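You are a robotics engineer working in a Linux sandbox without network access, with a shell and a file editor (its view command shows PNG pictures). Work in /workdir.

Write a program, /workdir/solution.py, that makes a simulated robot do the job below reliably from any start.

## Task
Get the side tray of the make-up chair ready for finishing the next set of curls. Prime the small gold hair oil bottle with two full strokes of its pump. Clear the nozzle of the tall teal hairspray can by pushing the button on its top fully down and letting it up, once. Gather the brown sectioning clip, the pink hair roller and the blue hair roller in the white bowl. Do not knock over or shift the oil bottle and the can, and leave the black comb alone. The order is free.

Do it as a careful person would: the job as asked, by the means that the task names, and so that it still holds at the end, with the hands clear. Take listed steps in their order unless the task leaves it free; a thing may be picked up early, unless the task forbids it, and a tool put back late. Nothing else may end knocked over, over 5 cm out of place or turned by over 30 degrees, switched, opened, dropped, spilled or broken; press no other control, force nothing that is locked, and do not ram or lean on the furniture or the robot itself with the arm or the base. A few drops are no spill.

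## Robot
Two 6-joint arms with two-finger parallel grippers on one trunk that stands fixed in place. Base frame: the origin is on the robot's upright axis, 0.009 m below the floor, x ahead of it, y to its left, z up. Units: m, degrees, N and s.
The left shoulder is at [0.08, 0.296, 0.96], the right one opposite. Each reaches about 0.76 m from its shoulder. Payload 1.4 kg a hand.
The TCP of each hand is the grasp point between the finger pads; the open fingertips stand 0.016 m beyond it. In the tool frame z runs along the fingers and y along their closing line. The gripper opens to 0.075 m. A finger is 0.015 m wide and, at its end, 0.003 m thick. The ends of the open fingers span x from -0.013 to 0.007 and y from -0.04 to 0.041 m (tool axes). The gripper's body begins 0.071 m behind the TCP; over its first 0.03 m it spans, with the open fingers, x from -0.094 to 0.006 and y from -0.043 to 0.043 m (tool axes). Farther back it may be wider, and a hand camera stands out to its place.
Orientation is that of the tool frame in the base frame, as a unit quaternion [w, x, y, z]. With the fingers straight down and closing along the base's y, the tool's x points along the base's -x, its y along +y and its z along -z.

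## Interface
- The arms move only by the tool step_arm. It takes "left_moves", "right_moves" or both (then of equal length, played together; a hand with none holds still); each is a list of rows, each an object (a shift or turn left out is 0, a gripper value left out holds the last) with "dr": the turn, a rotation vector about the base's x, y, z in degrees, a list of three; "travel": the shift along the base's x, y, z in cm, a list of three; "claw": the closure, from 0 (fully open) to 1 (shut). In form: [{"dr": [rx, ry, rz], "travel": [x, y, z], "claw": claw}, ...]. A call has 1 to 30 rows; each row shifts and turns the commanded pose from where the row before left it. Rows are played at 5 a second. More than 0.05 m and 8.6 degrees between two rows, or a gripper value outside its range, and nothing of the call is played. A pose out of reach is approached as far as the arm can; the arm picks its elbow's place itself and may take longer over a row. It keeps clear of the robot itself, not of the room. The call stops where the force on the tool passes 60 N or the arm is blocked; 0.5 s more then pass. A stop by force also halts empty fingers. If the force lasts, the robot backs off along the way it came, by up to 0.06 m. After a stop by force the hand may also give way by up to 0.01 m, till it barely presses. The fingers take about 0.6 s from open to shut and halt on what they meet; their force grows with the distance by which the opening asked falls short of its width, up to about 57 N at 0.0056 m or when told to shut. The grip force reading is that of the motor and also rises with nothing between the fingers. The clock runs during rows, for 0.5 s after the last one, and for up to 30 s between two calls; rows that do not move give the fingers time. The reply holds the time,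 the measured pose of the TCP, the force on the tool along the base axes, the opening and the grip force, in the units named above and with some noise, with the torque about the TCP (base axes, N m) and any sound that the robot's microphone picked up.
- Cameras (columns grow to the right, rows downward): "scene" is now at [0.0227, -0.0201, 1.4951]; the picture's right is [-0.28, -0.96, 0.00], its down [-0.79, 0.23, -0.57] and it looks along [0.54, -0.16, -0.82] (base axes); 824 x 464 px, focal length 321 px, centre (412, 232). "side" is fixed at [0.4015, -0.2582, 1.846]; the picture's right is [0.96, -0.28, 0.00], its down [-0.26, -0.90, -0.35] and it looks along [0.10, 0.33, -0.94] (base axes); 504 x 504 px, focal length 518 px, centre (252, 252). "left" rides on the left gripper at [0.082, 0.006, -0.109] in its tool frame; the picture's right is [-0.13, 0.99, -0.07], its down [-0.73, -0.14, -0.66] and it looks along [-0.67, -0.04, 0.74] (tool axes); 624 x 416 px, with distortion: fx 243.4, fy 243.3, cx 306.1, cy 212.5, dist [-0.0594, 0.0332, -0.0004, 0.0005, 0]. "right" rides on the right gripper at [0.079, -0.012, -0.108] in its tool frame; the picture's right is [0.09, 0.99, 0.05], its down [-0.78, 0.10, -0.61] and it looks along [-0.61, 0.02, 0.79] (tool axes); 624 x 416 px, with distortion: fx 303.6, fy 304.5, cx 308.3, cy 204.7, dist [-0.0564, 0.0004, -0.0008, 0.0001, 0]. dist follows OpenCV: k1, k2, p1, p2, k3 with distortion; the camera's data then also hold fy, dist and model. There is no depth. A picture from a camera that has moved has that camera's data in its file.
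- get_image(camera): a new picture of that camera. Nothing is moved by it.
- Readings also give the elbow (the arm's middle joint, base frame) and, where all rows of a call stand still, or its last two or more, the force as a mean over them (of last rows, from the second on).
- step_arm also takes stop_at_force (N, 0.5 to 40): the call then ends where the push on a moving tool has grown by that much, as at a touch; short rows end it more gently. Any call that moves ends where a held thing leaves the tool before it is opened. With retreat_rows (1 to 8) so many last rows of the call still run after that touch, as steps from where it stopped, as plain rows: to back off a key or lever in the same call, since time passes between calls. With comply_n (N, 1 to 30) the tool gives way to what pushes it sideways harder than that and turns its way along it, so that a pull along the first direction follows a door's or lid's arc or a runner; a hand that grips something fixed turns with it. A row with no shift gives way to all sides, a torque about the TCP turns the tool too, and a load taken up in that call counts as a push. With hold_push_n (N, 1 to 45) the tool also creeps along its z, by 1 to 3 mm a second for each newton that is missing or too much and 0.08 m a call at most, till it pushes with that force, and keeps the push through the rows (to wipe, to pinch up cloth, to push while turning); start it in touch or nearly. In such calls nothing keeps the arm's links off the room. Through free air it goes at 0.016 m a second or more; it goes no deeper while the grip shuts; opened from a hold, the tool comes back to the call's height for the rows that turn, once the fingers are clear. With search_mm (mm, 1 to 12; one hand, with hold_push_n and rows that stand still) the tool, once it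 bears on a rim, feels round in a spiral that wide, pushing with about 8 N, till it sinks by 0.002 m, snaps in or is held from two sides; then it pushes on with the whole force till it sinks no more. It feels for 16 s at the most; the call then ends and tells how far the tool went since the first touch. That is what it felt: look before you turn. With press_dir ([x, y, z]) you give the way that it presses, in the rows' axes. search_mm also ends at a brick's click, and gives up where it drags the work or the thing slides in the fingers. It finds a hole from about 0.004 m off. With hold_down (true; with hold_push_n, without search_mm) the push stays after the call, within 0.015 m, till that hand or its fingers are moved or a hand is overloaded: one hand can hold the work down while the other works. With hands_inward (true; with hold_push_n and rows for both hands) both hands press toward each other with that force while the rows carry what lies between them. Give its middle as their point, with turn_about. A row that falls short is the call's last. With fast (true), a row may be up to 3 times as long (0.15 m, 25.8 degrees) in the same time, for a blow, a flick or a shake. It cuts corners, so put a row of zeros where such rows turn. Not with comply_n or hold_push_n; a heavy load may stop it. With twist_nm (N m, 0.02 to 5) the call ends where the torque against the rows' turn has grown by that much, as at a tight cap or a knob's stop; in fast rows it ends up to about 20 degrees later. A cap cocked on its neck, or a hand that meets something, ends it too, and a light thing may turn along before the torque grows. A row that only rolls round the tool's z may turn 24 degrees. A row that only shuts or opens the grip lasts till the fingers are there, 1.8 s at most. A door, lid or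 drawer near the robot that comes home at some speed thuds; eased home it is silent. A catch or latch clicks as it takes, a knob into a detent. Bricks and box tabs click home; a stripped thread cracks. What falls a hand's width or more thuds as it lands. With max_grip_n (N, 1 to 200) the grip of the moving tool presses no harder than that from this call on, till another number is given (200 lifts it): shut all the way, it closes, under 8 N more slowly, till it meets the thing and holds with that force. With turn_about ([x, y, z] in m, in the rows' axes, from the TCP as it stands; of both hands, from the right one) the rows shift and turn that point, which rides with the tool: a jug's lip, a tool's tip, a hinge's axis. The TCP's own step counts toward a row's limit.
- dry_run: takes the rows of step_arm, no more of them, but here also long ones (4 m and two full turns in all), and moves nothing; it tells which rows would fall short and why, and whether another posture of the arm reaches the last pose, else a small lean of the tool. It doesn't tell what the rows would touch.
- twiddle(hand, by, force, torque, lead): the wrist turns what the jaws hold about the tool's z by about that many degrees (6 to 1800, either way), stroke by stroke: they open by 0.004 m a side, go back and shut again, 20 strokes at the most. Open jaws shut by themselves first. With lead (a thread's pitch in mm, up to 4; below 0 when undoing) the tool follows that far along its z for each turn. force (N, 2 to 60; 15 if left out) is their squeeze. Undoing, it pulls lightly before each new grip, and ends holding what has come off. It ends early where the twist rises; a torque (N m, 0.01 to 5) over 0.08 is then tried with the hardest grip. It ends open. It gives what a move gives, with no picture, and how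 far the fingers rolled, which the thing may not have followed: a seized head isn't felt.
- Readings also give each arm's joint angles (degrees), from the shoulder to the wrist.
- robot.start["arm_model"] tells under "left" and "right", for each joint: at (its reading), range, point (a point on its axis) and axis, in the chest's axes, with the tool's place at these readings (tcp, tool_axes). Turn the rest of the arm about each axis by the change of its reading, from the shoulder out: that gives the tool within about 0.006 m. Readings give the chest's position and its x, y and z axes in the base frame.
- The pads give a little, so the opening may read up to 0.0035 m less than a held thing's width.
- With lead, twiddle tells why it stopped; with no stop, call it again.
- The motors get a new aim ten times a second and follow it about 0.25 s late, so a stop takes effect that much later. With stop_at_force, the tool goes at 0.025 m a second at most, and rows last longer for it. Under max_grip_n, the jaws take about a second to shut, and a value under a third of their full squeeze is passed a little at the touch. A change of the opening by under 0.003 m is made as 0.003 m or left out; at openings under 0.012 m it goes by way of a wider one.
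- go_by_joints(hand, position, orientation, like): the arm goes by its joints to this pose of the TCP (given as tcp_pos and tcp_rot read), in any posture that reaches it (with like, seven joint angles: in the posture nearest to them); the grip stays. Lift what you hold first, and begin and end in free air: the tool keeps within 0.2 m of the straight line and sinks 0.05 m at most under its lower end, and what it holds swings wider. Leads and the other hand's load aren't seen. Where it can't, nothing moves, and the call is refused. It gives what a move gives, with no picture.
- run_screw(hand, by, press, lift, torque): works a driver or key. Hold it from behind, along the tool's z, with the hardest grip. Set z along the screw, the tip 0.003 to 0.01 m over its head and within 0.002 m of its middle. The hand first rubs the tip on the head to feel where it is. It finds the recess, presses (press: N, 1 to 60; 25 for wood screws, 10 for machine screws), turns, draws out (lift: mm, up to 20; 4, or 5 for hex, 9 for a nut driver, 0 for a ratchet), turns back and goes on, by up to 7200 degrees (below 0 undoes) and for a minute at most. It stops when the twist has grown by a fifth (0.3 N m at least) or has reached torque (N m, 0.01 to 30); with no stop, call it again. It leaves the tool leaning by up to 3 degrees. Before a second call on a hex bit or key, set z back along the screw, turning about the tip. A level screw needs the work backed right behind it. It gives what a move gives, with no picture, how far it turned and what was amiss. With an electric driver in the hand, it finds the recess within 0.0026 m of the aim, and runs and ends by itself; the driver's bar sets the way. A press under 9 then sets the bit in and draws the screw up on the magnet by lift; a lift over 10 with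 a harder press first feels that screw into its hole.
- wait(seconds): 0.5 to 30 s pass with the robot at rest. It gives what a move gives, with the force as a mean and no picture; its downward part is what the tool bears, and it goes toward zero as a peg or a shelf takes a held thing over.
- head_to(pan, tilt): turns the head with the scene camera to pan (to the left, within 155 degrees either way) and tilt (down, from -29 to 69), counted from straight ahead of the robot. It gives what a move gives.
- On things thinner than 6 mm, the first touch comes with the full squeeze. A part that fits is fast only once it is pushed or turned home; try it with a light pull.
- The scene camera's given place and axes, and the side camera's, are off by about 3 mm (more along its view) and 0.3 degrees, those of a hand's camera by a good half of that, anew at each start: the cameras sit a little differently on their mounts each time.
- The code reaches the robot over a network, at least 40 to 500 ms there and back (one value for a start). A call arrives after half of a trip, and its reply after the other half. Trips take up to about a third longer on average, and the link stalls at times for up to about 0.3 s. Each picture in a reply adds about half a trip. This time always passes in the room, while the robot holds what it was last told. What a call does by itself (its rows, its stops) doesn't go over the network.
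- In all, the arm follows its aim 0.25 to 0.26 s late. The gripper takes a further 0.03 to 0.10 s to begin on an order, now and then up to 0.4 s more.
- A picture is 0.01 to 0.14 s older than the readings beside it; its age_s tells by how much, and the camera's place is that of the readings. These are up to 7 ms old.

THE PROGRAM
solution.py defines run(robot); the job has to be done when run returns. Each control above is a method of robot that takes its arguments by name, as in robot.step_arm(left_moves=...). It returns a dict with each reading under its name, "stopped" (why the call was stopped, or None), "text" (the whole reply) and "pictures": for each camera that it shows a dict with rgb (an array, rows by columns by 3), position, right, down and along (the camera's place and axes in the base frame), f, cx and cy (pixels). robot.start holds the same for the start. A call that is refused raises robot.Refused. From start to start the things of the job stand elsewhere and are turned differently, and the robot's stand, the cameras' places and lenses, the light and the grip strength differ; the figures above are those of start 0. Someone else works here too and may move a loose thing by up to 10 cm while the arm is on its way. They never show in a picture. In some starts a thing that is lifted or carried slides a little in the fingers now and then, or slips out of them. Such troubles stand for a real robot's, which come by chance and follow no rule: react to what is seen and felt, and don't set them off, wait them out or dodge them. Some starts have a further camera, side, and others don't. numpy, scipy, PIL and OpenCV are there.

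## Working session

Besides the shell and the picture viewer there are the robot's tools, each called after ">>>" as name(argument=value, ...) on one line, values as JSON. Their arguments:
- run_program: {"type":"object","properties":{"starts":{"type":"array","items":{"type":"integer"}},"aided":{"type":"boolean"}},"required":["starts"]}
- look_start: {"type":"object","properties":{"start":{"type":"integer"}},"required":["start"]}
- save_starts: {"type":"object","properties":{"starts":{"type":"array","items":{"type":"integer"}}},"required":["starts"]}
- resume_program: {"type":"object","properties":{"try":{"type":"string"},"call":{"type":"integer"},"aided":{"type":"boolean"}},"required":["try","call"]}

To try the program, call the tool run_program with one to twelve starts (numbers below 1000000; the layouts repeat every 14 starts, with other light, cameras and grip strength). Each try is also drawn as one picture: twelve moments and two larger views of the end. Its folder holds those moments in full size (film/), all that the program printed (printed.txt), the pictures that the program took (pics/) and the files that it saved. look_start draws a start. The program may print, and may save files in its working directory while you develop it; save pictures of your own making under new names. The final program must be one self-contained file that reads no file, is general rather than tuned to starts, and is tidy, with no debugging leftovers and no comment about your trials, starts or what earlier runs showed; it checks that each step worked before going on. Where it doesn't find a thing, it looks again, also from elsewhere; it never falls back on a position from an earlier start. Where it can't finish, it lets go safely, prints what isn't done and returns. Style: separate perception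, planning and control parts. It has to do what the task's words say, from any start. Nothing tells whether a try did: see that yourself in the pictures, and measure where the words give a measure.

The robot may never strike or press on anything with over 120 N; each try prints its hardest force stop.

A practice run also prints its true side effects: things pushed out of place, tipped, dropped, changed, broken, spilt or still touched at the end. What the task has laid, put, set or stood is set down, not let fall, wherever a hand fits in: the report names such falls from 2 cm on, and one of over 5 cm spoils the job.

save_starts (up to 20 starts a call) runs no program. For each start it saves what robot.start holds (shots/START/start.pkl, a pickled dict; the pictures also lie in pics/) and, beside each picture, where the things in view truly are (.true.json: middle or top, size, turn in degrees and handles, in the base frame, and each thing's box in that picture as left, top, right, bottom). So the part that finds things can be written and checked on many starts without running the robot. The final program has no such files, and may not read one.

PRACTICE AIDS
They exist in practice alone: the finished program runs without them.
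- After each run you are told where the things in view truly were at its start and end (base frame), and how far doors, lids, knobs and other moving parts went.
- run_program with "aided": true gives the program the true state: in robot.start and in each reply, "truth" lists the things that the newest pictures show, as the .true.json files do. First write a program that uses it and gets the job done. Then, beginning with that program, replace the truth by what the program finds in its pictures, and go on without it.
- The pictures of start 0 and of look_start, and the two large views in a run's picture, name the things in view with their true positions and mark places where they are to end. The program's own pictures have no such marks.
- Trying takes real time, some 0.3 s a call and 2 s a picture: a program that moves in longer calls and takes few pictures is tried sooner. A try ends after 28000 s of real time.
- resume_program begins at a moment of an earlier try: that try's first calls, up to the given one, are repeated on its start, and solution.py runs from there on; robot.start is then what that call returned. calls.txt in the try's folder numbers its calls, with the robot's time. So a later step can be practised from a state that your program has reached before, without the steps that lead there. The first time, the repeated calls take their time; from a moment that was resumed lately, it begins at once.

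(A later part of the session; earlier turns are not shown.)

```bash
cd /workdir && cat src/25_scene.py src/30_planning.py
```

```text
class Scene:
    """Where the tray and the things on it were last seen, and how surely.

    A thing is missing if it has not been found yet or is no longer where it was.
    """

    def __init__(self, tray):
        self.tray = tray
        self.things, self.doubts = {}, {TRAY: spread(*[1e-5] * 5)}
        self.missing = set(STANDING + LOOSE)

    def others(self, *kinds):
        return [thing for kind, thing in self.things.items() if kind not in kinds]

    def in_bowl(self, kind):
        if kind not in LOOSE or kind not in self.things or BOWL not in self.things:
            return False
        offset = self.things[kind].position - self.things[BOWL].position
        return norm(offset[:2]) < 0.045 and offset[2] < BOWL_HEIGHTS[-1] + 0.005

    def note(self, thing):
        """Enters a thing that was newly found or put down. A bowl takes its contents along."""
        if thing.kind is BOWL:
            for kind in filter(self.in_bowl, LOOSE):
                shift = thing.position - self.things[BOWL].position
                self.things[kind] = self.things[kind].changed(np.append(shift, (0, 0)))
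        self.things[thing.kind] = thing
        height_doubt = 0.005 if self.in_bowl(thing.kind) else 1e-5
        self.doubts[thing.kind] = spread(0.004, 0.004, height_doubt, 0.12, 0.015)
        self.missing.discard(thing.kind)

    def search(self, view, kinds=STANDING + LOOSE):
        """Looks for the missing things in a picture; gives the kinds that were found."""
        view.balance(self.tray)
        wanted = [kind for kind in kinds if kind in self.missing]
        for kind in wanted:
            thing, score = search_tray(view, kind, self.tray, self.others(*self.missing))
            if score >= SEEN_SCORE:
                self.note(thing)
        return set(wanted) - self.missing

    def confirm(self, view, fitted, doubts):
        """Takes over the fitted things that the picture bears out; gives their kinds."""
        seen = set()
        for thing, doubt in zip(fitted, doubts):
            score, share = edge_score(view, thing, fitted, slack=2)
            if score >= SEEN_SCORE:
                self.things[thing.kind] = thing
                self.doubts[thing.kind] = doubt + spread(0.0015, 0.0015, 0, 0.04, 0)
                self.missing.discard(thing.kind)
                seen.add(thing.kind)
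            elif share > 0.5 and score < 0.8 * SEEN_SCORE and not self.in_bowl(thing.kind):
                self.missing.add(thing.kind)
        return seen


class HandEye:
    """Learns from a hand's pictures how far the hand is from where its joints read.

    The error is an offset of each of the six joints and a shift of the whole arm.
    """

    def __init__(self, side, pose, opening, picture):
        self.side = side
        self.joints = joints_at(side, pose)
        self.error = np.zeros(9)
        # The joints' offsets are of some degrees, yet the TCP is off by far less than that implies.
        arms = levers(side, self.joints, np.zeros(3))
        offsets = np.linalg.inv(np.eye(6) / (3 * DEG) ** 2 + arms @ arms.T / 0.009 ** 2)
        self.covariance = block_diag(offsets, spread(0.004, 0.004, 0.006))
        self.located = False
        view = View(picture)
        self.given_mount = pose.inverted().carrying(Pose(view.eye, view.axes))
        self.mount = self.fitted_mount(view, opening)

    def fitted_mount(self, view, opening):
        """The camera's place on the hand, shifted till the fingers show where they should."""
        lines = [along_lines(edge, 0.003) for edge in both_fingers(FINGER_EDGE, opening)]
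        fingers = Thing(Kind("fingers", Wire(*map(np.vstack, zip(*lines)))), np.zeros(3))
        fit = fit_outlines(lambda shift: (view.placed(*self.given_mount.shifted(shift)), [fingers]),
                           spread(0.0015, 0.0015, 0.0015), (3, 2, 1.4, 1))
        return self.given_mount.shifted(fit.values)

    def true_pose(self, joints, change=0.0):
        error = self.error + change
        return pose_at(self.side, joints + error[..., :6]).shifted(error[..., 6:])

    def joints_for(self, pose):
        """The joint readings at which the hand truly has this pose."""
        return joints_at(self.side, pose.shifted(-self.error[6:])) - self.error[:6]

    def balls(self, joints, opening, load=NO_LOAD):
        centres, radii = arm_balls(self.side, joints + self.error[:6], opening, load)
        return centres + self.error[6:], radii

    def camera(self, change=0.0):
        return self.true_pose(self.joints, change).carrying(self.mount)

    def take(self, picture, opening, load, flex):
        """The view of a new picture, with the hand and its load covered."""
        view = View(picture)
        pose = Pose(view.eye, view.axes).carrying(self.given_mount.inverted())
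        joints = joints_at(self.side, pose) - flex
        play = np.array([0.3, 0.2, 0.2, 0.3, 0.3, 0.3]) * DEG
        self.covariance[:6, :6] += spread(*(play + 0.01 * np.abs(joints - self.joints)))
        self.joints = joints
        view = view.placed(*self.mount)
        for hull in (*both_fingers(FINGER_HULL, opening), PALM_HULL):
            view.cover_hull(hull)
        view.cover_balls(load[:, :3], load[:, 3] + 0.003)
        return view.placed(*self.camera())

    def likely_changes(self, view, things):
        """A coarse random search for changes of the error that lay the outlines on edges."""
        points, ahead = [], []
        for thing in things:
            own, tangents, visible = thing.kind.shape.outline(thing.to_own(view.eye))
            visible = visible & ~screened(view, thing.to_base(own), thing, things)
            points.append(thing.to_base(own[visible]))
            ahead.append(thing.to_base((own + 1e-4 * tangents)[visible]))
        points, ahead = np.vstack(points), np.vstack(ahead)
        centred = view.placed(np.zeros(3), np.eye(3))
        random = np.random.default_rng(0)
        best = np.zeros((1, 9))
        for count, size, slack in ((400, 1.2, 4), (400, 0.4, 2)) if self.located else (
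                (5000, 1.1, 7), (2000, 0.3, 4), (1500, 0.12, 2)):
            changes = best[np.arange(count) % len(best)]
            changes = changes + size * random.multivariate_normal(np.zeros(9), self.covariance, count)
            cameras = self.camera(changes)
            pixels, normals = centred.project_lines(cameras.to_own(points), cameras.to_own(ahead))
            scores = dot(view.edge_at(pixels, normals, slack) - 0.3, view.shows(pixels))
            scores -= 0.5 * dot(changes @ np.linalg.inv(self.covariance), changes)
            best = changes[np.argsort(-scores)[:count // 50]]
        return best[:1]

    def learn(self, view, scene):
        """Fits the hand and the known things to a view at once; gives the kinds seen."""
        things = [*scene.things.values(), scene.tray]

        def arrange(values):
            return (view.placed(*self.camera(values[:9])),
                    [thing.changed(c) for thing, c in zip(things, values[9:].reshape(-1, 5))])

        doubt = block_diag(self.covariance, *(scene.doubts[thing.kind] for thing in things))
        firsts = [None] + [np.pad(change, (0, len(doubt) - 9))
                           for change in self.likely_changes(view, things)]
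        fit = max((fit_outlines(arrange, doubt, (3.5, 2.5, 1.7, 1.2, 1), first) for first in firsts),
                  key=lambda result: result.support)
        fitted_view, fitted = arrange(fit.values)
        scores = [edge_score(fitted_view, thing, fitted, slack=2)[0] for thing in fitted]
        if sum(score >= SEEN_SCORE for score in scores) < (1 if self.located else 3):
            return set()
        self.error, self.covariance = self.error + fit.values[:9], fit.covariance[:9, :9]
        self.located = True
        doubts = [fit.covariance[i:i + 5, i:i + 5] for i in range(9, len(doubt), 5)]
        return scene.confirm(fitted_view, fitted[:-1], doubts)


# ======================================================================================
# Planning: many poses are tried, and the roomiest and easiest one is taken
# ======================================================================================

LOOKOUT = 0.08          # height over a grasp or a placing from which the hand looks first
CARRY_HEIGHT = 0.09     # of a carried thing's underside, over the tray
HOPELESS = 50.0         # a cost from which on a pose is not used
SHORTLIST = 500         # so many of the easiest poses are checked for room
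DOWNWARD = tool_rotation(0.0, 0.0)

# The target and the lookout are tool poses; contact is the point of the tool that touches.
Plan = namedtuple("Plan", "cost side target lookout opening contact", defaults=[None])
# A thing in the hand, with its pose in the tool frame.
Held = namedtuple("Held", "kind pose")


class Trouble(Exception):
    """A step did not go as planned."""


def load_balls(held):
    if held is None:
        return NO_LOAD
    return np.vstack([beads(held.pose.to_base(np.array([a, b, b])), radius, radius)
                      for a, b, radius in held.kind.rods])


def bowl_distance(points, bowl):
    offset = points - bowl.position
    section = np.stack([norm(offset[..., :2]), offset[..., 2]], -1)
    wall = np.column_stack([BOWL_RADII, BOWL_HEIGHTS]) * bowl.scale
    return np.min([segment_distance(section, a, b) for a, b in zip(wall[:-1], wall[1:])], 0)


def things_distance(points, things):
    """Distance to the nearest of the things; far ones are not measured exactly."""
    distance = np.full(points.shape[:-1], 0.1)
    for thing in things:
        near = np.abs(points[..., :2] - thing.position[:2]).max(-1) < 0.16
        gaps = [segment_distance(points[near], a, b) - radius for a, b, radius in thing.rods()]
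        if thing.kind is BOWL:
            gaps.append(bowl_distance(points[near], thing))
        distance[near] = np.min([distance[near], *gaps], 0)
    return distance


def beyond_limits(joints):
    return np.maximum(np.maximum(JOINT_LOW - joints, joints - JOINT_HIGH), 0).sum(-1)


class Planner:
    """Plans for one arm as it stands, with the other one at rest."""

    def __init__(self, scene, eye, joints, other_arm):
        self.scene, self.eye, self.joints, self.side = scene, eye, joints, eye.side
        self.rods = scene.tray.rods() + other_arm

    def clearance(self, joints, opening, load=NO_LOAD, ignored=()):
        """The least gap between the arm and what is around it, but for the ignored kinds."""
        centres, radii = self.eye.balls(joints, opening, load)
        local = (centres - self.scene.tray.position) @ turn(UP, self.scene.tray.yaw)
        outside = box_distance(local[..., :2], TRAY_HALF - TRAY_CORNER) - TRAY_CORNER
        gaps = [segment_distance(centres, a, b) - radius for a, b, radius in self.rods]
        gaps += [np.hypot(outside, np.maximum(local[..., 2] - TRAY_WALL, 0)) - 0.005,
                 np.maximum(outside, local[..., 2]) + 0.015,    # fingertips may go to the floor
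                 box_distance(local - BACKREST[0], BACKREST[1]),
                 box_distance(centres - ROBOT_PLATE[0], ROBOT_PLATE[1]),
                 things_distance(centres, self.scene.others(*ignored))]
        return (np.min(gaps, 0) - radii).min(-1)

    def costs(self, dislike, stages, opening, ignored=()):
        """Adds to the dislike of each candidate what its stages cost.

        A stage is a pose for each candidate and the gap wanted there. The arm goes to the first.
        """
        joints = [self.eye.joints_for(pose) for pose, _ in stages]
        costs = dislike + 0.15 * norm(joints[0] - self.joints) + 0.3 * joints[0][:, 4] ** 2
        costs[sum(map(beyond_limits, joints)) > 0] = np.inf
        costs[np.argsort(costs)[SHORTLIST:]] = np.inf
        for posture, (_, wanted) in zip(joints, stages):
            usable = costs < HOPELESS
            gap = self.clearance(posture[usable], opening, ignored=ignored)
            costs[usable] += 4 * np.maximum(1 - gap / wanted, 0) ** 2
        return costs

    def best(self, costs, target, lookout, opening):
        i = costs.argmin()
        return Plan(costs[i], self.side, target.pick(i), lookout.pick(i), opening)

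    def rest(self, opening):
        """A pose drawn back toward the shoulder, out of the way and out of the head's view."""
        outward = np.sign(ARM_BASES[self.side][1])
        swing, reach = combinations(np.arange(-50, 41, 10) * DEG * outward, [0.17, 0.2, 0.24])
        poses = Pose(ARM_BASES[self.side] + reach[:, None] * heading(swing) + 0.06 * UP,
                     tool_rotation(swing, 15 * DEG))
        change = self.eye.joints_for(poses) - self.joints
        stages = [(self.eye.true_pose(self.joints + share * change), 0.02 + 0.03 * share)
                  for share in np.linspace(1, 0.1, 10)]
        costs = self.costs(2 * reach - 0.5 * outward * swing, stages, opening)
        return self.best(costs, poses, poses, opening)

    def overview(self, spot):
        """A pose from which the hand's camera looks down on the tray around a spot."""
        half_turn, twist, lean, sway = combinations(
            [0, np.pi], np.arange(-60, 61, 20) * DEG, *[np.arange(-45, 46, 15) * DEG] * 2)
        yaw = self.scene.tray.yaw + np.pi / 2 + half_turn + twist
        rotation = turn(UP, yaw) @ turn(EX, sway) @ turn(EY, -lean) @ DOWNWARD
        poses = Pose(spot - rotation @ (-0.04, 0, 0.19), rotation)
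        dislike = twist ** 2 + (lean + 0.2) ** 2 + sway ** 2
        return self.best(self.costs(dislike, [(poses, 0.055)], FULL_OPENING), poses, poses,
                         FULL_OPENING)

    def press(self, plunger):
        """A pose with the shut fingers' lowest edge on the middle of a plunger."""
        top = plunger.top_of(self.scene.things[plunger.kind])
        ahead = bearing(top - ARM_BASES[self.side])
        veer, tilt, roll = combinations(np.arange(-45, 46, 15) * DEG, np.arange(15, 91, 2.5) * DEG,
                                        np.arange(-40, 41, 20) * DEG)
        rotation = tool_rotation(ahead + veer, tilt, roll)
        contact = xyz(0.007, 0.003 * np.sign(roll), 0.018)
        target = Pose(top - rotate(rotation, contact), rotation)
        lookout = target.shifted(0.03 * UP - 0.05 * np.sin(tilt)[:, None] * heading(ahead))
        dislike = 2 * np.abs(tilt - plunger.tilt) + (veer * np.sin(tilt)) ** 2 + np.abs(roll)
        stages = [(lookout, 0.022), (target.shifted(0.012 * UP + 0.003 * heading(ahead)), 0.012),
                  (target.shifted(-plunger.stroke * UP), 0.012)]
        costs = self.costs(dislike, stages, 0.0, ignored=[plunger.kind])
        return self.best(costs, target, lookout, 0.0)._replace(contact=contact[costs.argmin()])

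    def grasp(self, kind):
        """A grasp across a lying thing, from which it can also be laid in the bowl.

        Where the reach calls for it, the grasp is askew, and the closing fingers turn the thing.
        """
        thing = self.scene.things[kind]
        opening = kind.width + 0.02
        half_turn, skew, lean, sway, along = combinations(
            [0, np.pi], np.arange(-30, 31, 15) * DEG, np.arange(-30, 53, 7.5) * DEG,
            np.arange(-21, 22, 7) * DEG, [-0.01, 0, 0.01])
        upright = turn(UP, thing.yaw + half_turn + skew) @ turn(EX, sway)
        rotation = upright @ turn(EY, -lean) @ DOWNWARD
        target = Pose(thing.to_base(xyz(along, 0, 0)), rotation)
        lowest = target.to_base(np.vstack(both_fingers(FINGER_END, opening)))[..., 2].min(-1)
        rise = thing.position[2] - 0.7 * kind.lift - lowest
        target = target.shifted(upright[..., 2] * (rise / np.cos(sway))[:, None])
        lookout = target.shifted(LOOKOUT * upright[..., 2])
        dislike = lean ** 2 + 0.12 / kind.width * sway ** 2 + 20 * np.abs(along) + 3 * np.abs(skew)
        costs = self.costs(dislike, [(lookout, 0.025), (target, 0.015)], opening, ignored=[kind])
        totals = np.full(len(costs), np.inf)
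        for i in distinct_best(-costs, lean[:, None], 0.1, 7):
            totals[i] = costs[i] + min(self.placing(hold(thing, target.pick(i))).cost, HOPELESS)
        return self.best(totals, target, lookout, opening)

    def resting_poses(self, kind):
        """Ways for a thing to lie in the bowl, on its floor or its contents, with their dislike."""
        bowl = self.scene.things[BOWL]
        contents = [thing for thing in self.scene.others(kind) if self.scene.in_bowl(thing.kind)]
        yaw, aside, pitch = combinations(np.arange(0, 360, 15) * DEG,
                                         np.arange(-0.024, 0.025, 0.008), [-0.25, 0, 0.25])
        poses = Pose(bowl.position + aside[:, None] * heading(yaw + np.pi / 2),
                     turn(UP, yaw) @ turn(EY, pitch))
        balls = load_balls(Held(kind, Pose(np.zeros(3), np.eye(3))))
        heights = np.full(len(yaw), CARRY_HEIGHT)
        for _ in range(14):
            centres = poses.shifted(heights[:, None] * UP).to_base(balls[:, :3])
            heights -= (things_distance(centres, [bowl, *contents]) - balls[:, 3]).min(-1)
        room_left = 0 if contents or kind is CLIP else np.minimum(np.abs(aside), 0.016)
        return poses.shifted(heights[:, None] * UP), 80 * heights - 70 * room_left + np.abs(pitch)

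    def placing(self, held):
        """A pose at which the held thing rests in the bowl."""
        poses, dislike = self.resting_poses(held.kind)
        level = np.arcsin(held.pose.rotation[1, 2] * np.sign(held.pose.rotation[1, 1]))
        spins = [0.0] if held.kind is CLIP else np.array([-0.25, 0, 0.25])
        index, spin = combinations(np.flatnonzero(dislike < dislike.min() + 1.6), spins)
        lying = Pose(poses.position[index], poses.rotation[index] @ turn(EX, spin - level))
        target = lying.carrying(held.pose.inverted())
        height = self.scene.tray.position[2] + CARRY_HEIGHT + held.kind.lift
        lookout = target.shifted((height - lying.position[:, 2:]) * UP)
        opening = held.kind.width + 0.009
        costs = self.costs(dislike[index] + spin ** 2, [(lookout, 0.02), (target, 0.008)], opening,
                           ignored=[held.kind, *filter(self.scene.in_bowl, LOOSE)])
        return self.best(costs, target, lookout, opening)

    def path(self, pose, opening, load):
        """Joint postures that lead to a pose, bent round what stands in the straight way."""
        shares = np.linspace(0, 1, 21)
        line = self.joints + np.outer(shares, self.eye.joints_for(pose) - self.joints)
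        gaps = self.clearance(line, opening, load)
        wanted = np.minimum(0.03, np.minimum(gaps[0] + 0.03 * shares, gaps[-1] + 0.03 * shares[::-1]))
        if (gaps > wanted - 0.005).all():
            return line
        waves = np.sin(np.pi * np.outer(shares, [1, 2, 3])) / (1, 2, 4)
        random, bends = np.random.default_rng(0), np.zeros((2, 3, 6))
        for size in (0.25, 0.2, 0.15, 0.1, 0.06, 0.03):
            bends = np.vstack([bends, bends[1] + size * random.normal(size=(50, 3, 6))])
            paths = line + waves @ bends
            lack = np.maximum(wanted - self.clearance(paths, opening, load), 0)
            costs = (norm(np.diff(paths, axis=1)).sum(-1) + 30 * lack.sum(-1) + 100 * lack.max(-1)
                     + 10 * beyond_limits(paths).sum(-1))
            order = np.argsort(costs)
            bends = np.stack([bends[order[0]], bends[order[:6]].mean(0)])
        if (lack[order[0]] > np.maximum(0.6 * wanted, 0.005)).any():
            raise Trouble("there is no free way for the arm")
        return paths[order[0]]


def hold(thing, tool_pose):
    """A thing as it sits between the fingers once they have shut on it."""
    across = tool_pose.rotation[:, 1]
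    skew = (bearing(across) - thing.yaw) % np.pi - np.pi / 2
    pose = tool_pose.inverted().carrying(Pose(thing.position, turn(UP, thing.yaw + skew)))
    return Held(thing.kind, pose.shifted(-pose.position[1] * EY))


def following(pose, before, now):
    """A pose moved along with a thing whose place is now known better."""
    twist = turn(UP, now.yaw - before.yaw)
    return Pose(now.position + twist @ (pose.position - before.position), twist @ pose.rotation)
```

```bash
cd /workdir && cat src/40_control.py src/50_task.py
```

```text
# ======================================================================================
# Control
# ======================================================================================

STIFFNESS = np.array([80, 80, 80, 10, 10, 10])      # N m per radian that a joint trails its aim
FLEX = 0.056            # the links give by this share of the joints' trail, unseen in the readings
GRIP_FORCE = 14.0
ROWS_PER_CALL = 30


class Arm:
    """Moves one arm. Poses are true ones, as its camera has located the hand."""

    def __init__(self, robot, side):
        self.robot, self.side = robot, side
        self.reply = robot.start
        self.aim = self.joints
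        self.trim = np.zeros(6)     # what has to be added to an aim to overcome the friction
        self.held = None
        self.eye = HandEye(side, pose_at(side, self.joints), self.opening,
                           robot.start["pictures"].get(side) or self.picture())

    @property
    def joints(self):
        """The joint readings, with what their rounding lost made up from the TCP's reading."""
        joints = (np.delete(self.reply[f"{self.side}_joint angles"], 2) - (0, 0, 0, 0, 90, 0)) * DEG
        if self.side == "left":
            joints *= (-1, 1, 1, 1, -1, -1)
        lost = self.reply[f"{self.side}_tcp_pos"] - pose_at(self.side, joints).position
        return joints + lost @ np.linalg.pinv(levers(self.side, joints, np.zeros(3)))

    @property
    def flex(self):
        return FLEX * (self.aim - self.joints)

    @property
    def pose(self):
        return self.eye.true_pose(self.joints - self.flex)

    @property
    def opening(self):
        return self.reply[f"{self.side}_grip_width"]

    def picture(self):
        return self.robot.get_image(camera=self.side)["pictures"][self.side]

    def view(self):
        return self.eye.take(self.picture(), self.opening, load_balls(self.held), self.flex)

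    def send(self, rows):
        self.reply = self.robot.step_arm(**{f"{self.side}_moves": rows}, max_grip_n=GRIP_FORCE)

    def play(self, aims, opening=None, still=2):
        """Goes through the joint aims, one for each row, and stays for some rows."""
        aims = np.vstack([self.aim, *aims, *[aims[-1]] * still])
        poses = pose_at(self.side, aims)
        turns = rotation_vector(poses.rotation[1:] @ inverse(poses.rotation[:-1]))
        rows = [{"travel": (100 * shift).round(5).tolist(), "dr": (twist / DEG).round(5).tolist()}
                for shift, twist in zip(np.diff(poses.position, axis=0), turns)]
        if opening is not None:
            rows[0]["claw"] = float(np.clip(1 - opening / FULL_OPENING, 0, 1))
        for first in range(0, len(rows), ROWS_PER_CALL):
            self.send(rows[first:first + ROWS_PER_CALL])
            self.aim = aims[min(first + ROWS_PER_CALL, len(rows))]
            stopped = self.reply["stopped"]
            if stopped:
                self.send([{"travel": [0, 0, 0]}] * 3)
                self.aim, self.trim = self.joints, np.zeros(6)
                raise Trouble(stopped)

    def follow(self, path, pace, opening=None):
        """Eases along a path of joint aims; pace is the longest shift in a row."""
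        poses = pose_at(self.side, path)
        turns = norm(rotation_vector(poses.rotation[1:] @ inverse(poses.rotation[:-1])))
        lengths = np.maximum(norm(np.diff(poses.position, axis=0)) / pace, turns / (7.5 * DEG))
        marks = np.append(0, np.cumsum(lengths + 1e-9))
        time = np.linspace(0, 1, int(1.5 * marks[-1]) + 3)[1:]
        places = marks[-1] * time ** 2 * (3 - 2 * time)
        self.play(np.column_stack([np.interp(places, marks, joint) for joint in path.T]), opening)

    def travel(self, path, opening=None):
        self.trim = np.zeros(6)
        self.follow(np.vstack([self.aim, path[1:]]), 0.025 if self.held else 0.04, opening)

    def slide(self, pose, pace=0.012):
        """Goes to a nearby pose in a straight line."""
        begin = self.eye.true_pose(self.aim - self.trim)
        shares = np.linspace(0.1, 1, 10)[:, None]
        twist = rotation_vector(pose.rotation @ begin.rotation.T)
        path = self.eye.joints_for(Pose(
            begin.position + shares * (pose.position - begin.position),
            Rotation.from_rotvec(shares * twist).as_matrix() @ begin.rotation))
        path = np.clip(path + self.trim, JOINT_LOW - JOINT_RESERVE, JOINT_HIGH + JOINT_RESERVE)
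        self.follow(np.vstack([self.aim, path]), pace)

    def settle(self, pose, tolerance=0.0015, corrections=4):
        """Slides to a pose and makes up for what the soft joints fall short by."""
        self.slide(pose)
        for _ in range(corrections):
            if norm(pose.position - self.pose.position) < tolerance:
                return
            lack = self.eye.joints_for(pose) - self.joints + self.flex
            self.trim = np.clip(self.trim + lack, -2 * DEG, 2 * DEG)
            self.slide(pose)

    def lift(self, height):
        pose, self.trim = self.pose, np.zeros(6)
        self.slide(pose.shifted(height * UP), pace=0.015)

    def set_opening(self, opening):
        self.play([self.aim], opening, still=3)


class Push:
    """Pushes straight down with a chosen force on what lies just under the fingertips.

    The joints are springs, so each is aimed beyond its place in step with its lever. The hand
    then stays put, and the push has no sideways part that would tip a bottle.
    """

    LASTING_TRAIL = 37 * DEG    # trailing by more for longer than a moment counts as blocked
    ROW_TURN = 3.5 * DEG
    NOD = np.array([0, 0.35, 0, 0, 0, 0]) * DEG     # the shoulder alone moves the hand plumb

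    def __init__(self, arm, contact):
        self.arm, self.rest, self.force = arm, arm.aim, 0.0
        arms = levers(arm.side, arm.joints + arm.eye.error[:6], contact)
        self.per_newton = -arms[:, 2] / STIFFNESS * (1 + FLEX)
        ends = pose_at(arm.side, np.array([self.rest, self.rest + self.per_newton])).rotation
        self.turn_per_newton = norm(rotation_vector(ends[1] @ ends[0].T))
        self.most_lasting = self.LASTING_TRAIL * (1 + FLEX) / self.turn_per_newton

    def touch_down(self, gap):
        """Lowers the hand over about this gap, till it rests on something."""
        arm = self.arm
        level = arm.pose.position[2] - gap
        for _ in range(16):
            before = arm.pose.position[2]
            arm.play([arm.aim + self.NOD])
            height, trail = arm.pose.position[2], (arm.aim - arm.joints)[1]
            if height < level - 0.007:
                break
            if before - height < 0.001 and trail > (1.0 if height < level + 0.003 else 2.0) * DEG:
                self.rest = arm.aim
                return
        raise Trouble("the fingers met nothing")

    def ramp_to(self, force):
        rows = int(abs(force - self.force) * max(self.turn_per_newton / self.ROW_TURN, 0.5)) + 1
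        forces, self.force = np.linspace(self.force, force, rows + 1)[1:], force
        self.arm.play(self.rest + np.outer(forces, self.per_newton))

    def peak(self, force):
        """Rises toward a force for a moment and comes back to the present one."""
        step = min((force - self.force) / 2, 8.3 * DEG / self.turn_per_newton)
        forces = self.force + step * np.array([1, 2, 1, 0])
        self.arm.play(self.rest + np.outer(forces, self.per_newton))

    def lift_off(self, gap):
        arm = self.arm
        level = arm.pose.position[2] + gap
        for nods in (5, 2, 1, 1, 2, 2, 2):
            if arm.pose.position[2] < level:
                arm.play([arm.aim - nods * self.NOD])
        arm.trim = arm.aim - arm.joints


# ======================================================================================
# Task
# ======================================================================================

ATTEMPTS = 6
HOVER = 0.006           # gap over a plunger at which the fingers are lined up with it
HEAD_LOOKS = ((-15, 50), (10, 55), (-40, 55), (-15, 65), (-15, 35))     # pan and tilt, degrees


class Job:
    def __init__(self, robot):
        self.robot = robot
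        self.arms = {side: Arm(robot, side) for side in ARM_BASES}
        self.scene = None
        self.resting = set()
        self.strokes = {PUMP: [], BUTTON: []}       # for each stroke made, whether it was full
        self.origin = None                          # the tool's pose at the last grasp

    # ---------------------------------------------------------------- looking

    def head_view(self, picture=None):
        view = View(picture or self.robot.get_image(camera="scene")["pictures"]["scene"])
        for arm in self.arms.values():
            view.cover_balls(*arm.eye.balls(arm.joints, arm.opening))
        return view

    def find_scene(self):
        view = self.head_view(self.robot.start["pictures"].get("scene"))
        tray = find_tray(view)
        for pan, tilt in HEAD_LOOKS:
            if tray is None:
                self.robot.head_to(pan=pan, tilt=tilt)
                view = self.head_view()
                tray = find_tray(view)
        if tray is None:
            raise Trouble("the tray was not found")
        self.scene = Scene(tray)
        self.scene.search(view, BULKY)

    def look(self, arm):
        """Updates the hand's and the things' places from a new picture; gives the kinds seen."""
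        view = arm.view()
        seen = arm.eye.learn(view, self.scene)
        if arm.eye.located and self.scene.missing:
            seen |= self.scene.search(view.placed(*arm.eye.camera()))
        if self.scene.missing.intersection(STANDING):
            self.scene.search(self.head_view(), BULKY)
        return seen

    def look_at(self, arm, kind):
        if kind not in self.look(arm):
            self.scene.missing.add(kind)
            raise Trouble(f"the {kind.name} is not where it was")
        return self.scene.things[kind]

    def look_over(self, along, sides=tuple(ARM_BASES)):
        """Looks down on the tray at a place along its length."""
        spot = self.scene.tray.to_base(along * EX[None])[0]
        plan = self.choose(lambda planner: planner.overview(spot), sides)
        return self.look(self.go_to(plan))

    def find(self, kind):
        for along in (-0.1, 0.0, -0.16, 0.1):
            if kind in self.scene.missing:
                self.attempt(self.look_over, along)
        if kind in self.scene.missing:
            self.rest_arms()
            self.scene.search(self.head_view(), BULKY)
        if kind in self.scene.missing:
            raise Trouble(f"the {kind.name} was not found")

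    def locate_hand(self, side):
        for along in (-0.06, 0.0, -0.12, 0.06):
            if not self.arms[side].eye.located:
                self.attempt(self.look_over, along, [side])
        if not self.arms[side].eye.located:
            raise Trouble(f"the {side} hand's camera does not make out the tray")

    # ---------------------------------------------------------------- getting there

    def planner(self, side):
        arm = self.arms[side]
        other = next(other for other in self.arms.values() if other is not arm)
        return Planner(self.scene, arm.eye, arm.joints, arm_rods(other.side, other.joints))

    def choose(self, make_plan, sides):
        plan = min((make_plan(self.planner(side)) for side in sides),
                   key=lambda plan: plan.cost + 0.4 * (plan.side in self.resting))
        if plan.cost >= HOPELESS:
            raise Trouble("no hand can get there")
        return plan

    def travel(self, plan):
        arm = self.arms[plan.side]
        path = self.planner(plan.side).path(plan.lookout, max(plan.opening, arm.opening),
                                            load_balls(arm.held))
        arm.travel(path, None if arm.held else plan.opening)

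    def rest_arms(self, but=None):
        for side, arm in self.arms.items():
            if side != but and side not in self.resting:
                self.travel(self.planner(side).rest(arm.opening))
                self.resting.add(side)

    def go_to(self, plan):
        self.rest_arms(but=plan.side)
        self.resting.discard(plan.side)
        self.travel(plan)
        return self.arms[plan.side]

    def approach(self, kind, make_plan, sides=tuple(ARM_BASES)):
        """Goes to a plan's lookout and plans anew, till the look from there bears the plan out."""
        arm = None
        for _ in range(ATTEMPTS):
            self.find(kind)
            plan = self.choose(make_plan, sides)
            if arm is self.arms[plan.side] and (
                    norm(plan.lookout.position - arm.pose.position) < 0.025
                    and norm(rotation_vector(plan.lookout.rotation @ arm.pose.rotation.T)) < 0.2):
                return arm, plan
            if not self.arms[plan.side].eye.located:
                self.locate_hand(plan.side)
                continue
            arm = self.go_to(plan)
            if kind not in self.look(arm):
                self.scene.missing.add(kind)
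        raise Trouble(f"the hand did not get a steady view of the {kind.name}")

    def line_up(self, arm, kind, wanted_pose, tolerance):
        """Looks and corrects till the hand is at the pose that the thing's place calls for."""
        def miss():
            offset = arm.pose.position - wanted_pose(thing).position
            return max(norm(offset[:2]), 0.2 * offset[2], -0.7 * offset[2])

        first = thing = self.scene.things[kind]
        for _ in range(5):
            if miss() >= tolerance:
                arm.settle(wanted_pose(thing), 0.7 * tolerance)
            thing = self.look_at(arm, kind)
            if norm(thing.position - first.position) > 0.015 or abs(thing.yaw - first.yaw) > 0.3:
                raise Trouble(f"the {kind.name} has moved")
            if miss() < tolerance:
                break
        if miss() > 2 * tolerance:
            raise Trouble(f"the hand could not be lined up with the {kind.name}")
        return thing

    # ---------------------------------------------------------------- pressing

    def work(self, plunger):
        """Makes the strokes that a plunger still lacks."""
        arm, plan = self.approach(plunger.kind, lambda planner: planner.press(plunger))
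        rotation = plan.target.rotation

        def over(thing, height):
            return Pose(plunger.top_of(thing) + height * UP - rotation @ plan.contact, rotation)

        arm.slide(over(self.scene.things[plunger.kind], 0.02))
        while len(self.strokes[plunger]) < plunger.strokes:
            self.line_up(arm, plunger.kind, lambda seen: over(seen, HOVER), 0.002)
            self.stroke(arm, plunger, plan.contact)
        arm.lift(0.015)
        arm.slide(plan.lookout)

    def stroke(self, arm, plunger, contact):
        """Pushes harder step by step, watching the plunger, till it is down; then lets it up."""
        def gap(thing):
            offset = arm.pose.to_base(contact[None])[0] - plunger.top_of(thing)
            if norm(offset[:2]) > 0.006:
                raise Trouble(f"the fingers are off the middle of the {plunger.name}")
            return offset[2]

        push = Push(arm, contact)
        limit = min(plunger.most_force, push.most_lasting)
        push.touch_down(gap(self.scene.things[plunger.kind]))
        top, travels, full = gap(self.look_at(arm, plunger.kind)), [0.0, 0.0], False
        try:
            while push.force < limit and not full:
                push.ramp_to(min(push.force + plunger.force_step, limit))
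                travels.append(top - gap(self.look_at(arm, plunger.kind)))
                full = travels[-2] > 0.8 * plunger.stroke and travels[-1] - travels[-2] < 0.001
            if not full:
                push.peak(push.force + 4 + 2500 * max(plunger.stroke - travels[-1], 0))
                full = travels[-1] > 0.5 * plunger.stroke
        finally:
            if max(travels) > 0.5 * plunger.stroke:
                self.strokes[plunger].append(full)
            if norm(arm.aim - arm.joints) > 2 * DEG:
                push.ramp_to(0.0)
        push.lift_off(HOVER)

    # ---------------------------------------------------------------- gathering

    def check_grip(self, arm):
        kind = arm.held.kind
        if not 0.5 * kind.width < arm.opening < kind.width + 0.008:
            raise Trouble(f"the {kind.name} is not between the fingers")

    def pick(self, kind):
        arm, plan = self.approach(kind, lambda planner: planner.grasp(kind))
        planned = self.scene.things[kind]
        way_up = unit(plan.lookout.position - plan.target.position)
        hover = plan.target.shifted((1.7 * kind.lift + 0.01) * way_up)
        thing = self.line_up(arm, kind, lambda seen: following(hover, planned, seen), 0.004)
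        arm.settle(following(plan.target, planned, thing), corrections=2)
        self.origin = arm.pose
        arm.held = hold(self.scene.things.pop(kind), arm.pose)
        arm.set_opening(0.0)
        self.check_grip(arm)
        arm.slide(arm.pose.shifted(LOOKOUT * way_up))
        self.check_grip(arm)
        return arm

    def let_go(self, arm):
        kind, pose = arm.held.kind, arm.pose.carrying(arm.held.pose)
        arm.set_opening(kind.width + 0.009)
        arm.held = None
        self.scene.note(Thing(kind, pose.position, bearing(pose.rotation[:, 0])))
        arm.lift(LOOKOUT)

    def gather(self, kind):
        self.find(BOWL)
        self.find(kind)
        if self.scene.in_bowl(kind):
            return
        arm = self.pick(kind)
        _, plan = self.approach(BOWL, lambda planner: planner.placing(arm.held), [arm.side])
        self.check_grip(arm)
        arm.settle(plan.lookout.shifted(-0.015 * UP), 0.003, corrections=2)
        arm.settle(plan.target, 0.003, corrections=1)
        self.let_go(arm)
        self.look(arm)

    # ---------------------------------------------------------------- the whole job

    def recover(self):
        """After trouble: puts a held thing back where it lay and raises the hands."""
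        for side, arm in self.arms.items():
            if arm.held and arm.opening < 0.5 * arm.held.kind.width:
                self.scene.missing.add(arm.held.kind)
                arm.held = None
            if arm.held:
                kind = arm.held.kind
                if norm(arm.pose.position - self.origin.position) > 0.02:
                    self.travel(Plan(0, side, self.origin, self.origin.shifted(CARRY_HEIGHT * UP), 0))
                    arm.settle(self.origin, 0.003, corrections=2)
                self.let_go(arm)
                self.scene.missing.add(kind)
            elif side not in self.resting:
                arm.lift(max(0.03, self.scene.tray.position[2] + CARRY_HEIGHT - arm.pose.position[2]))

    def attempt(self, step, *arguments):
        """Runs a step; tells whether it went well."""
        try:
            step(*arguments)
        except (Trouble, self.robot.Refused) as trouble:
            print(f"{step.__name__}: {trouble}")
            return False
        return True

    def persist(self, step, *arguments):
        for _ in range(ATTEMPTS):
            if self.attempt(step, *arguments):
                return
            self.attempt(self.recover)

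    def undone(self):
        lacks = [f"the {plunger.name} got {sum(made)} of {plunger.strokes} sure full strokes"
                 for plunger, made in self.strokes.items() if sum(made) < plunger.strokes]
        return lacks + [f"the {kind.name} is not in the bowl" for kind in LOOSE
                        if not self.scene or kind in self.scene.missing
                        or not self.scene.in_bowl(kind)]

    def do(self):
        if not self.attempt(self.find_scene):
            return
        for plunger in (PUMP, BUTTON):
            self.persist(self.work, plunger)
        for kind in LOOSE:
            self.persist(self.gather, kind)
        self.persist(self.rest_arms)


def run(robot):
    job = Job(robot)
    job.do()
    lacks = job.undone()
    print("Not done: " + "; ".join(lacks) if lacks else "The tray is ready.")
```

```bash
cd /workdir && cat exp/dev.py build.sh ed.py dv.sh pv.sh mkexp.py moves.py ov.py; ls; ls runs
```

```text
# ---- development wrapper
import pickle, time
np.set_printoptions(suppress=True,linewidth=250)
LOG=[];_run=run;_print=print;TXT=[]
def print(*a): TXT.append(' '.join(map(str,a)))
class Rec:
    def __init__(s,r): s.r=r; s.start=r.start; s.Refused=r.Refused; LOG.append(('start',{},r.start)); s.last=dict(r.start); s.T={t['name']:t for t in r.start.get('truth',[])}
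    def __getattr__(s,n):
        f=getattr(s.r,n)
        def g(**k):
            o=f(**k); LOG.append((n,k,o)); s.last.update(o); s.T.update({t['name']:t for t in o.get('truth',[])})
            return o
        return g
SHORT={CAN:'can',BOTTLE:'bot',BOWL:'bowl',BLUE_ROLLER:'blue',PINK_ROLLER:'pink',CLIP:'clip',TRAY:'tray'}
TN={CAN:'teal hairspray button',BOTTLE:'hair oil bottle',BOWL:'tint bowl',BLUE_ROLLER:'medium hair roller',PINK_ROLLER:'small hair roller',CLIP:'sectioning clip'}
def overlay(view,things,name):
    im=view.rgb[:,:,::-1].astype(np.uint8).copy()
    cv2.drawContours(im,cv2.findContours(view.covered,cv2.RETR_LIST,1)[0],-1,(0,0,255))
    for t in things:
        _,px,_,_,sh=traced(view,t,things)
        for p in px[sh]: cv2.circle(im,tuple(np.rint(p*8).astype(int).tolist()),6,(0,255,0),-1,cv2.LINE_AA,3)
    cv2.putText(im,name,(5,18),0,.6,(0,255,255),2);cv2.imwrite(f'o_{name}.jpg',im)
def wrap(cls,name,after):
    f=getattr(cls,name)
    def g(*a,**k):
        t=time.process_time();o=f(*a,**k);after(o,time.process_time()-t,*a,**k);return o
    g.__name__=name;setattr(cls,name,g)
def _learn(o,dt,eye,view,scene):
    v=view.placed(*eye.camera());ts=[*scene.things.values(),scene.tray]
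    print(f'  #{len(LOG)-1} look {eye.side[0]} t={REC.last["clock"]:.0f} err',(eye.error[:6]/DEG).round(1),(eye.error[6:]*1000).round(),' '.join('%s %.2f/%.1f'%(SHORT[t.kind],*edge_score(v,t,ts,2)) for t in ts if edge_score(v,t,ts,2)[1]>.1),'miss',[SHORT[k] for k in scene.missing],f'{dt:.1f}s')
    overlay(v,ts,f'{len(LOG)-1:03d}')
wrap(HandEye,'learn',_learn)
_st=search_tray
def search_tray(view,kind,*a):
    t=time.process_time();o=_st(view,kind,*a);tr=REC.T.get(TN[kind])
    print(f'  search {SHORT[kind]} {o[1]:.2f} at',o[0].position.round(3),f'{o[0].yaw/DEG:.0f}','true',tr and (tr['centre'],tr.get('yaw')),f'{time.process_time()-t:.1f}s');return o
def _choose(p,dt,job,*a):
    pl=job.planner(p.side);R=p.target.rotation
    print(f'plan {p.side} cost {p.cost:.2f} at',p.target.position.round(3),f'tilt {np.arccos(-R[2,2].clip(-1,1))/DEG:.0f} q',(pl.eye.joints_for(p.target)/DEG).round(),f'{dt:.1f}s')
wrap(Job,'choose',_choose)
wrap(Arm,'settle',lambda o,dt,arm,pose,*a,**k:print(f'   #{len(LOG)-1} settle',((arm.pose.position-pose.position)*1000).round(1),'trim',(arm.trim/DEG).round(1),'F',arm.reply.get(arm.side+'_mean force')))
wrap(Arm,'set_opening',lambda o,dt,arm,w:print(f'   #{len(LOG)-1} opening {w:.3f} ->',arm.opening,arm.reply[arm.side+'_finger_force'],arm.held and REC.T.get(TN[arm.held.kind],{}).get('centre')))
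def _push(o,dt,p,f):
    print(f'   #{len(LOG)-1} push {f:.1f}/{p.most_lasting:.1f} F',p.arm.reply.get(p.arm.side+'_mean force'),'lag',((p.arm.aim-p.arm.joints)/DEG).round(1),[(REC.T[n]['now'],REC.T[n]['handles'][0]) for n in ['oil pump' if p.arm.pose.position[2]<.97 else 'teal hairspray button'] if n in REC.T])
wrap(Push,'touch_down',_push);wrap(Push,'lift_off',_push);wrap(Push,'ramp_to',_push);wrap(Push,'peak',_push)
def _at(th,dt,job,arm,kind):
    if kind in (CAN,BOTTLE):
        off=arm.pose.to_base(np.array([[.007,0,.018]]))[0]-th.to_base((PUMP if kind is BOTTLE else BUTTON).top*UP[None])[0]
        print('     tip',(off@turn(UP,arm.joints[0])*1000).round(1),f'scale {th.scale:.3f}')
wrap(Job,'look_at',_at)
def run(robot):
    global REC
    REC=Rec(robot)
    try: _run(REC)
    finally:
        pickle.dump(LOG,open('log.pkl','wb'));open('dev.txt','w').write('\n'.join(TXT)+'\n')
        _print('\n'.join(t[:160] for t in TXT if not t.startswith((' ','plan'))))
#!/bin/bash
cd /workdir; cat src/*.py > sol.py; cat sol.py exp/dev.py > soldev.py
if [ "$1" = final ]; then cp sol.py solution.py; else cp soldev.py solution.py; fi
def sub(f,a,b):
    p='/workdir/'+f;s=open(p).read();assert s.count(a)==1,(f,s.count(a),a[:60]);open(p,'w').write(s.replace(a,b))
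def between(f,a,b,new):
    p='/workdir/'+f;s=open(p).read();assert s.count(a)==1,(f,s.count(a),a);i=s.index(a);j=s.index(b,i+1) if b else len(s);open(p,'w').write(s[:i]+new+s[j:])
H,S,A,V,SC,P,C,T=['src/'+x for x in '00_head.py 10_shapes.py 12_arm_model.py 20_vision.py 25_scene.py 30_planning.py 40_control.py 50_task.py'.split()]
#!/bin/bash
# dv.sh run from to
sed -n "${2:-1},${3:-9999}p" /workdir/runs/$1/dev.txt | sed -E 's/ +/ /g; s/ [0-9.]+s$//; s/ miss \[\]//; s/ trim \[[^]]*\]//; s/\[ /[/g' | cut -c1-200
#!/bin/bash
for r in "$@"; do echo "== $r"; grep -E "push|tip|^[a-oq-z]" /workdir/runs/$r/dev.txt | sed -E 's/ +/ /g; s/\[ /[/g; s/ scale.*//' | awk '/push/{printf "\n%s",$0;next}{printf " |%s",$0}' | cut -c1-220; echo; done
import sys,pickle,glob
from fric import *
def state(run,call,side='right'):
    L=pickle.load(open(glob.glob(f'/workdir/runs/{run}/log.pkl')[0],'rb'))
    aims={i:(q+l)*DEG for i,s,d,l,q,F in data(run+'/') if s==side} if 0 else None
    cmd=rp(L[0][2],side);aims={}
    for i,(n,k,o) in enumerate(L):
        if n=='step_arm' and side+'_moves' in k:
            for row in k[side+'_moves']:
                cmd=Pose(cmd.position+np.array(row['travel'])/100,Rotation.from_rotvec(np.array(row.get('dr',[0,0,0]))*DEG).as_matrix()@cmd.rotation)
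        aims[i]=joints_at(side,cmd)
    return aims
def make(body,**consts):
    s=open('/workdir/sol.py').read()+'\nnp.set_printoptions(suppress=True,linewidth=220)\n'
    for k,v in consts.items(): s+=f'{k}=np.array({np.array(v).tolist()!r})\n'
    s+='''
def mk(robot):
    a=Arm.__new__(Arm);a.robot,a.side,a.reply,a.aim,a.trim,a.held=robot,'right',robot.start,AIM,np.zeros(6),None
    return a
def show(a,tag=''):
    T={t['name']:t for t in a.reply.get('truth',[])};q=a.joints
    tip=pose_at('right',q-a.flex).to_base(np.array([[.007,0,.018]]))[0]
    b=T.get('hair oil bottle',{});p=T.get('oil pump',{})
    print(tag,'%.1f'%a.reply['clock'],'q',(q/DEG).round(2)[1:4],'lag',((a.aim-q)/DEG).round(2)[1:4],'r,z %.1f %.1f'%(norm((tip-ARM_BASES['right'])[:2])*1000,tip[2]*1000),a.reply.get('right_mean force') or a.reply['right_contact_force'],p.get('now'),b.get('centre'),b.get('tilt'))
'''+body
    open('/workdir/solution.py','w').write(s)
import sys,glob,pickle,numpy as np
for r in sys.argv[1:]:
    L=pickle.load(open(glob.glob(f'/workdir/runs/{r}*/log.pkl')[0],'rb'));last={}
    print(r)
    for i,(n,k,o) in enumerate(L):
        for t in o.get('truth',[]):
            if t['name'] in('brown clip jaw',): continue
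            c=np.array(t['centre'])
            if t['name'] in ('oil pump','teal hairspray button'): c[2]=0
            if t['name'] in last and np.abs(c-last[t['name']][1]).max()>.0015: 
                if np.abs(c-last[t['name']][1]).max()<.03 or 'roller' not in t['name'] and 'clip' not in t['name']: print('  ',last[t['name']][0],i,t['name'],((c-last[t['name']][1])*1000).round(),t.get('tilt'),t.get('yaw'))
                last[t['name']]=(i,c)
            elif t['name'] not in last: last[t['name']]=(i,c)
            else: last[t['name']]=(i,last[t['name']][1])
import sys,glob,cv2
from common import grid
d=glob.glob(f'/workdir/runs/{sys.argv[1]}*')[0]
fs=[f'{d}/o_{int(n):03d}.jpg' for n in sys.argv[2:]] or sorted(glob.glob(d+'/o_*.jpg'))
ims=[cv2.imread(f) for f in fs]
n=2 if len(ims)<=6 else 3 if len(ims)<=12 else 5
if n==5: ims=[cv2.resize(i,None,fx=.6,fy=.6,interpolation=cv2.INTER_AREA) for i in ims]
cv2.imwrite('/workdir/v/a.png',grid(ims,n))
build.sh
common.py
dv.sh
ed.py
exp
fit0.py
fric.py
kin0.py
lst.py
mkexp.py
mont.py
moves.py
ov.py
pics
pv.sh
runs
shots
sol.py
soldev.py
solution.py
src
start0
t1.py
t10.py
t11.py
t12.py
t13.py
t14.py
t15.py
t16.py
t2.py
t3.py
t4.py
t5.py
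t6.py
t7.py
t8.py
t9.py
v
002_start10
003_start10
006_start10
007_start10
008_start10
009_start10
010_start10
011_start10
012_start10
013_start10
014_start10
015_start0
015_start12
015_start2
015_start3
015_start4
015_start7
016_start0
```

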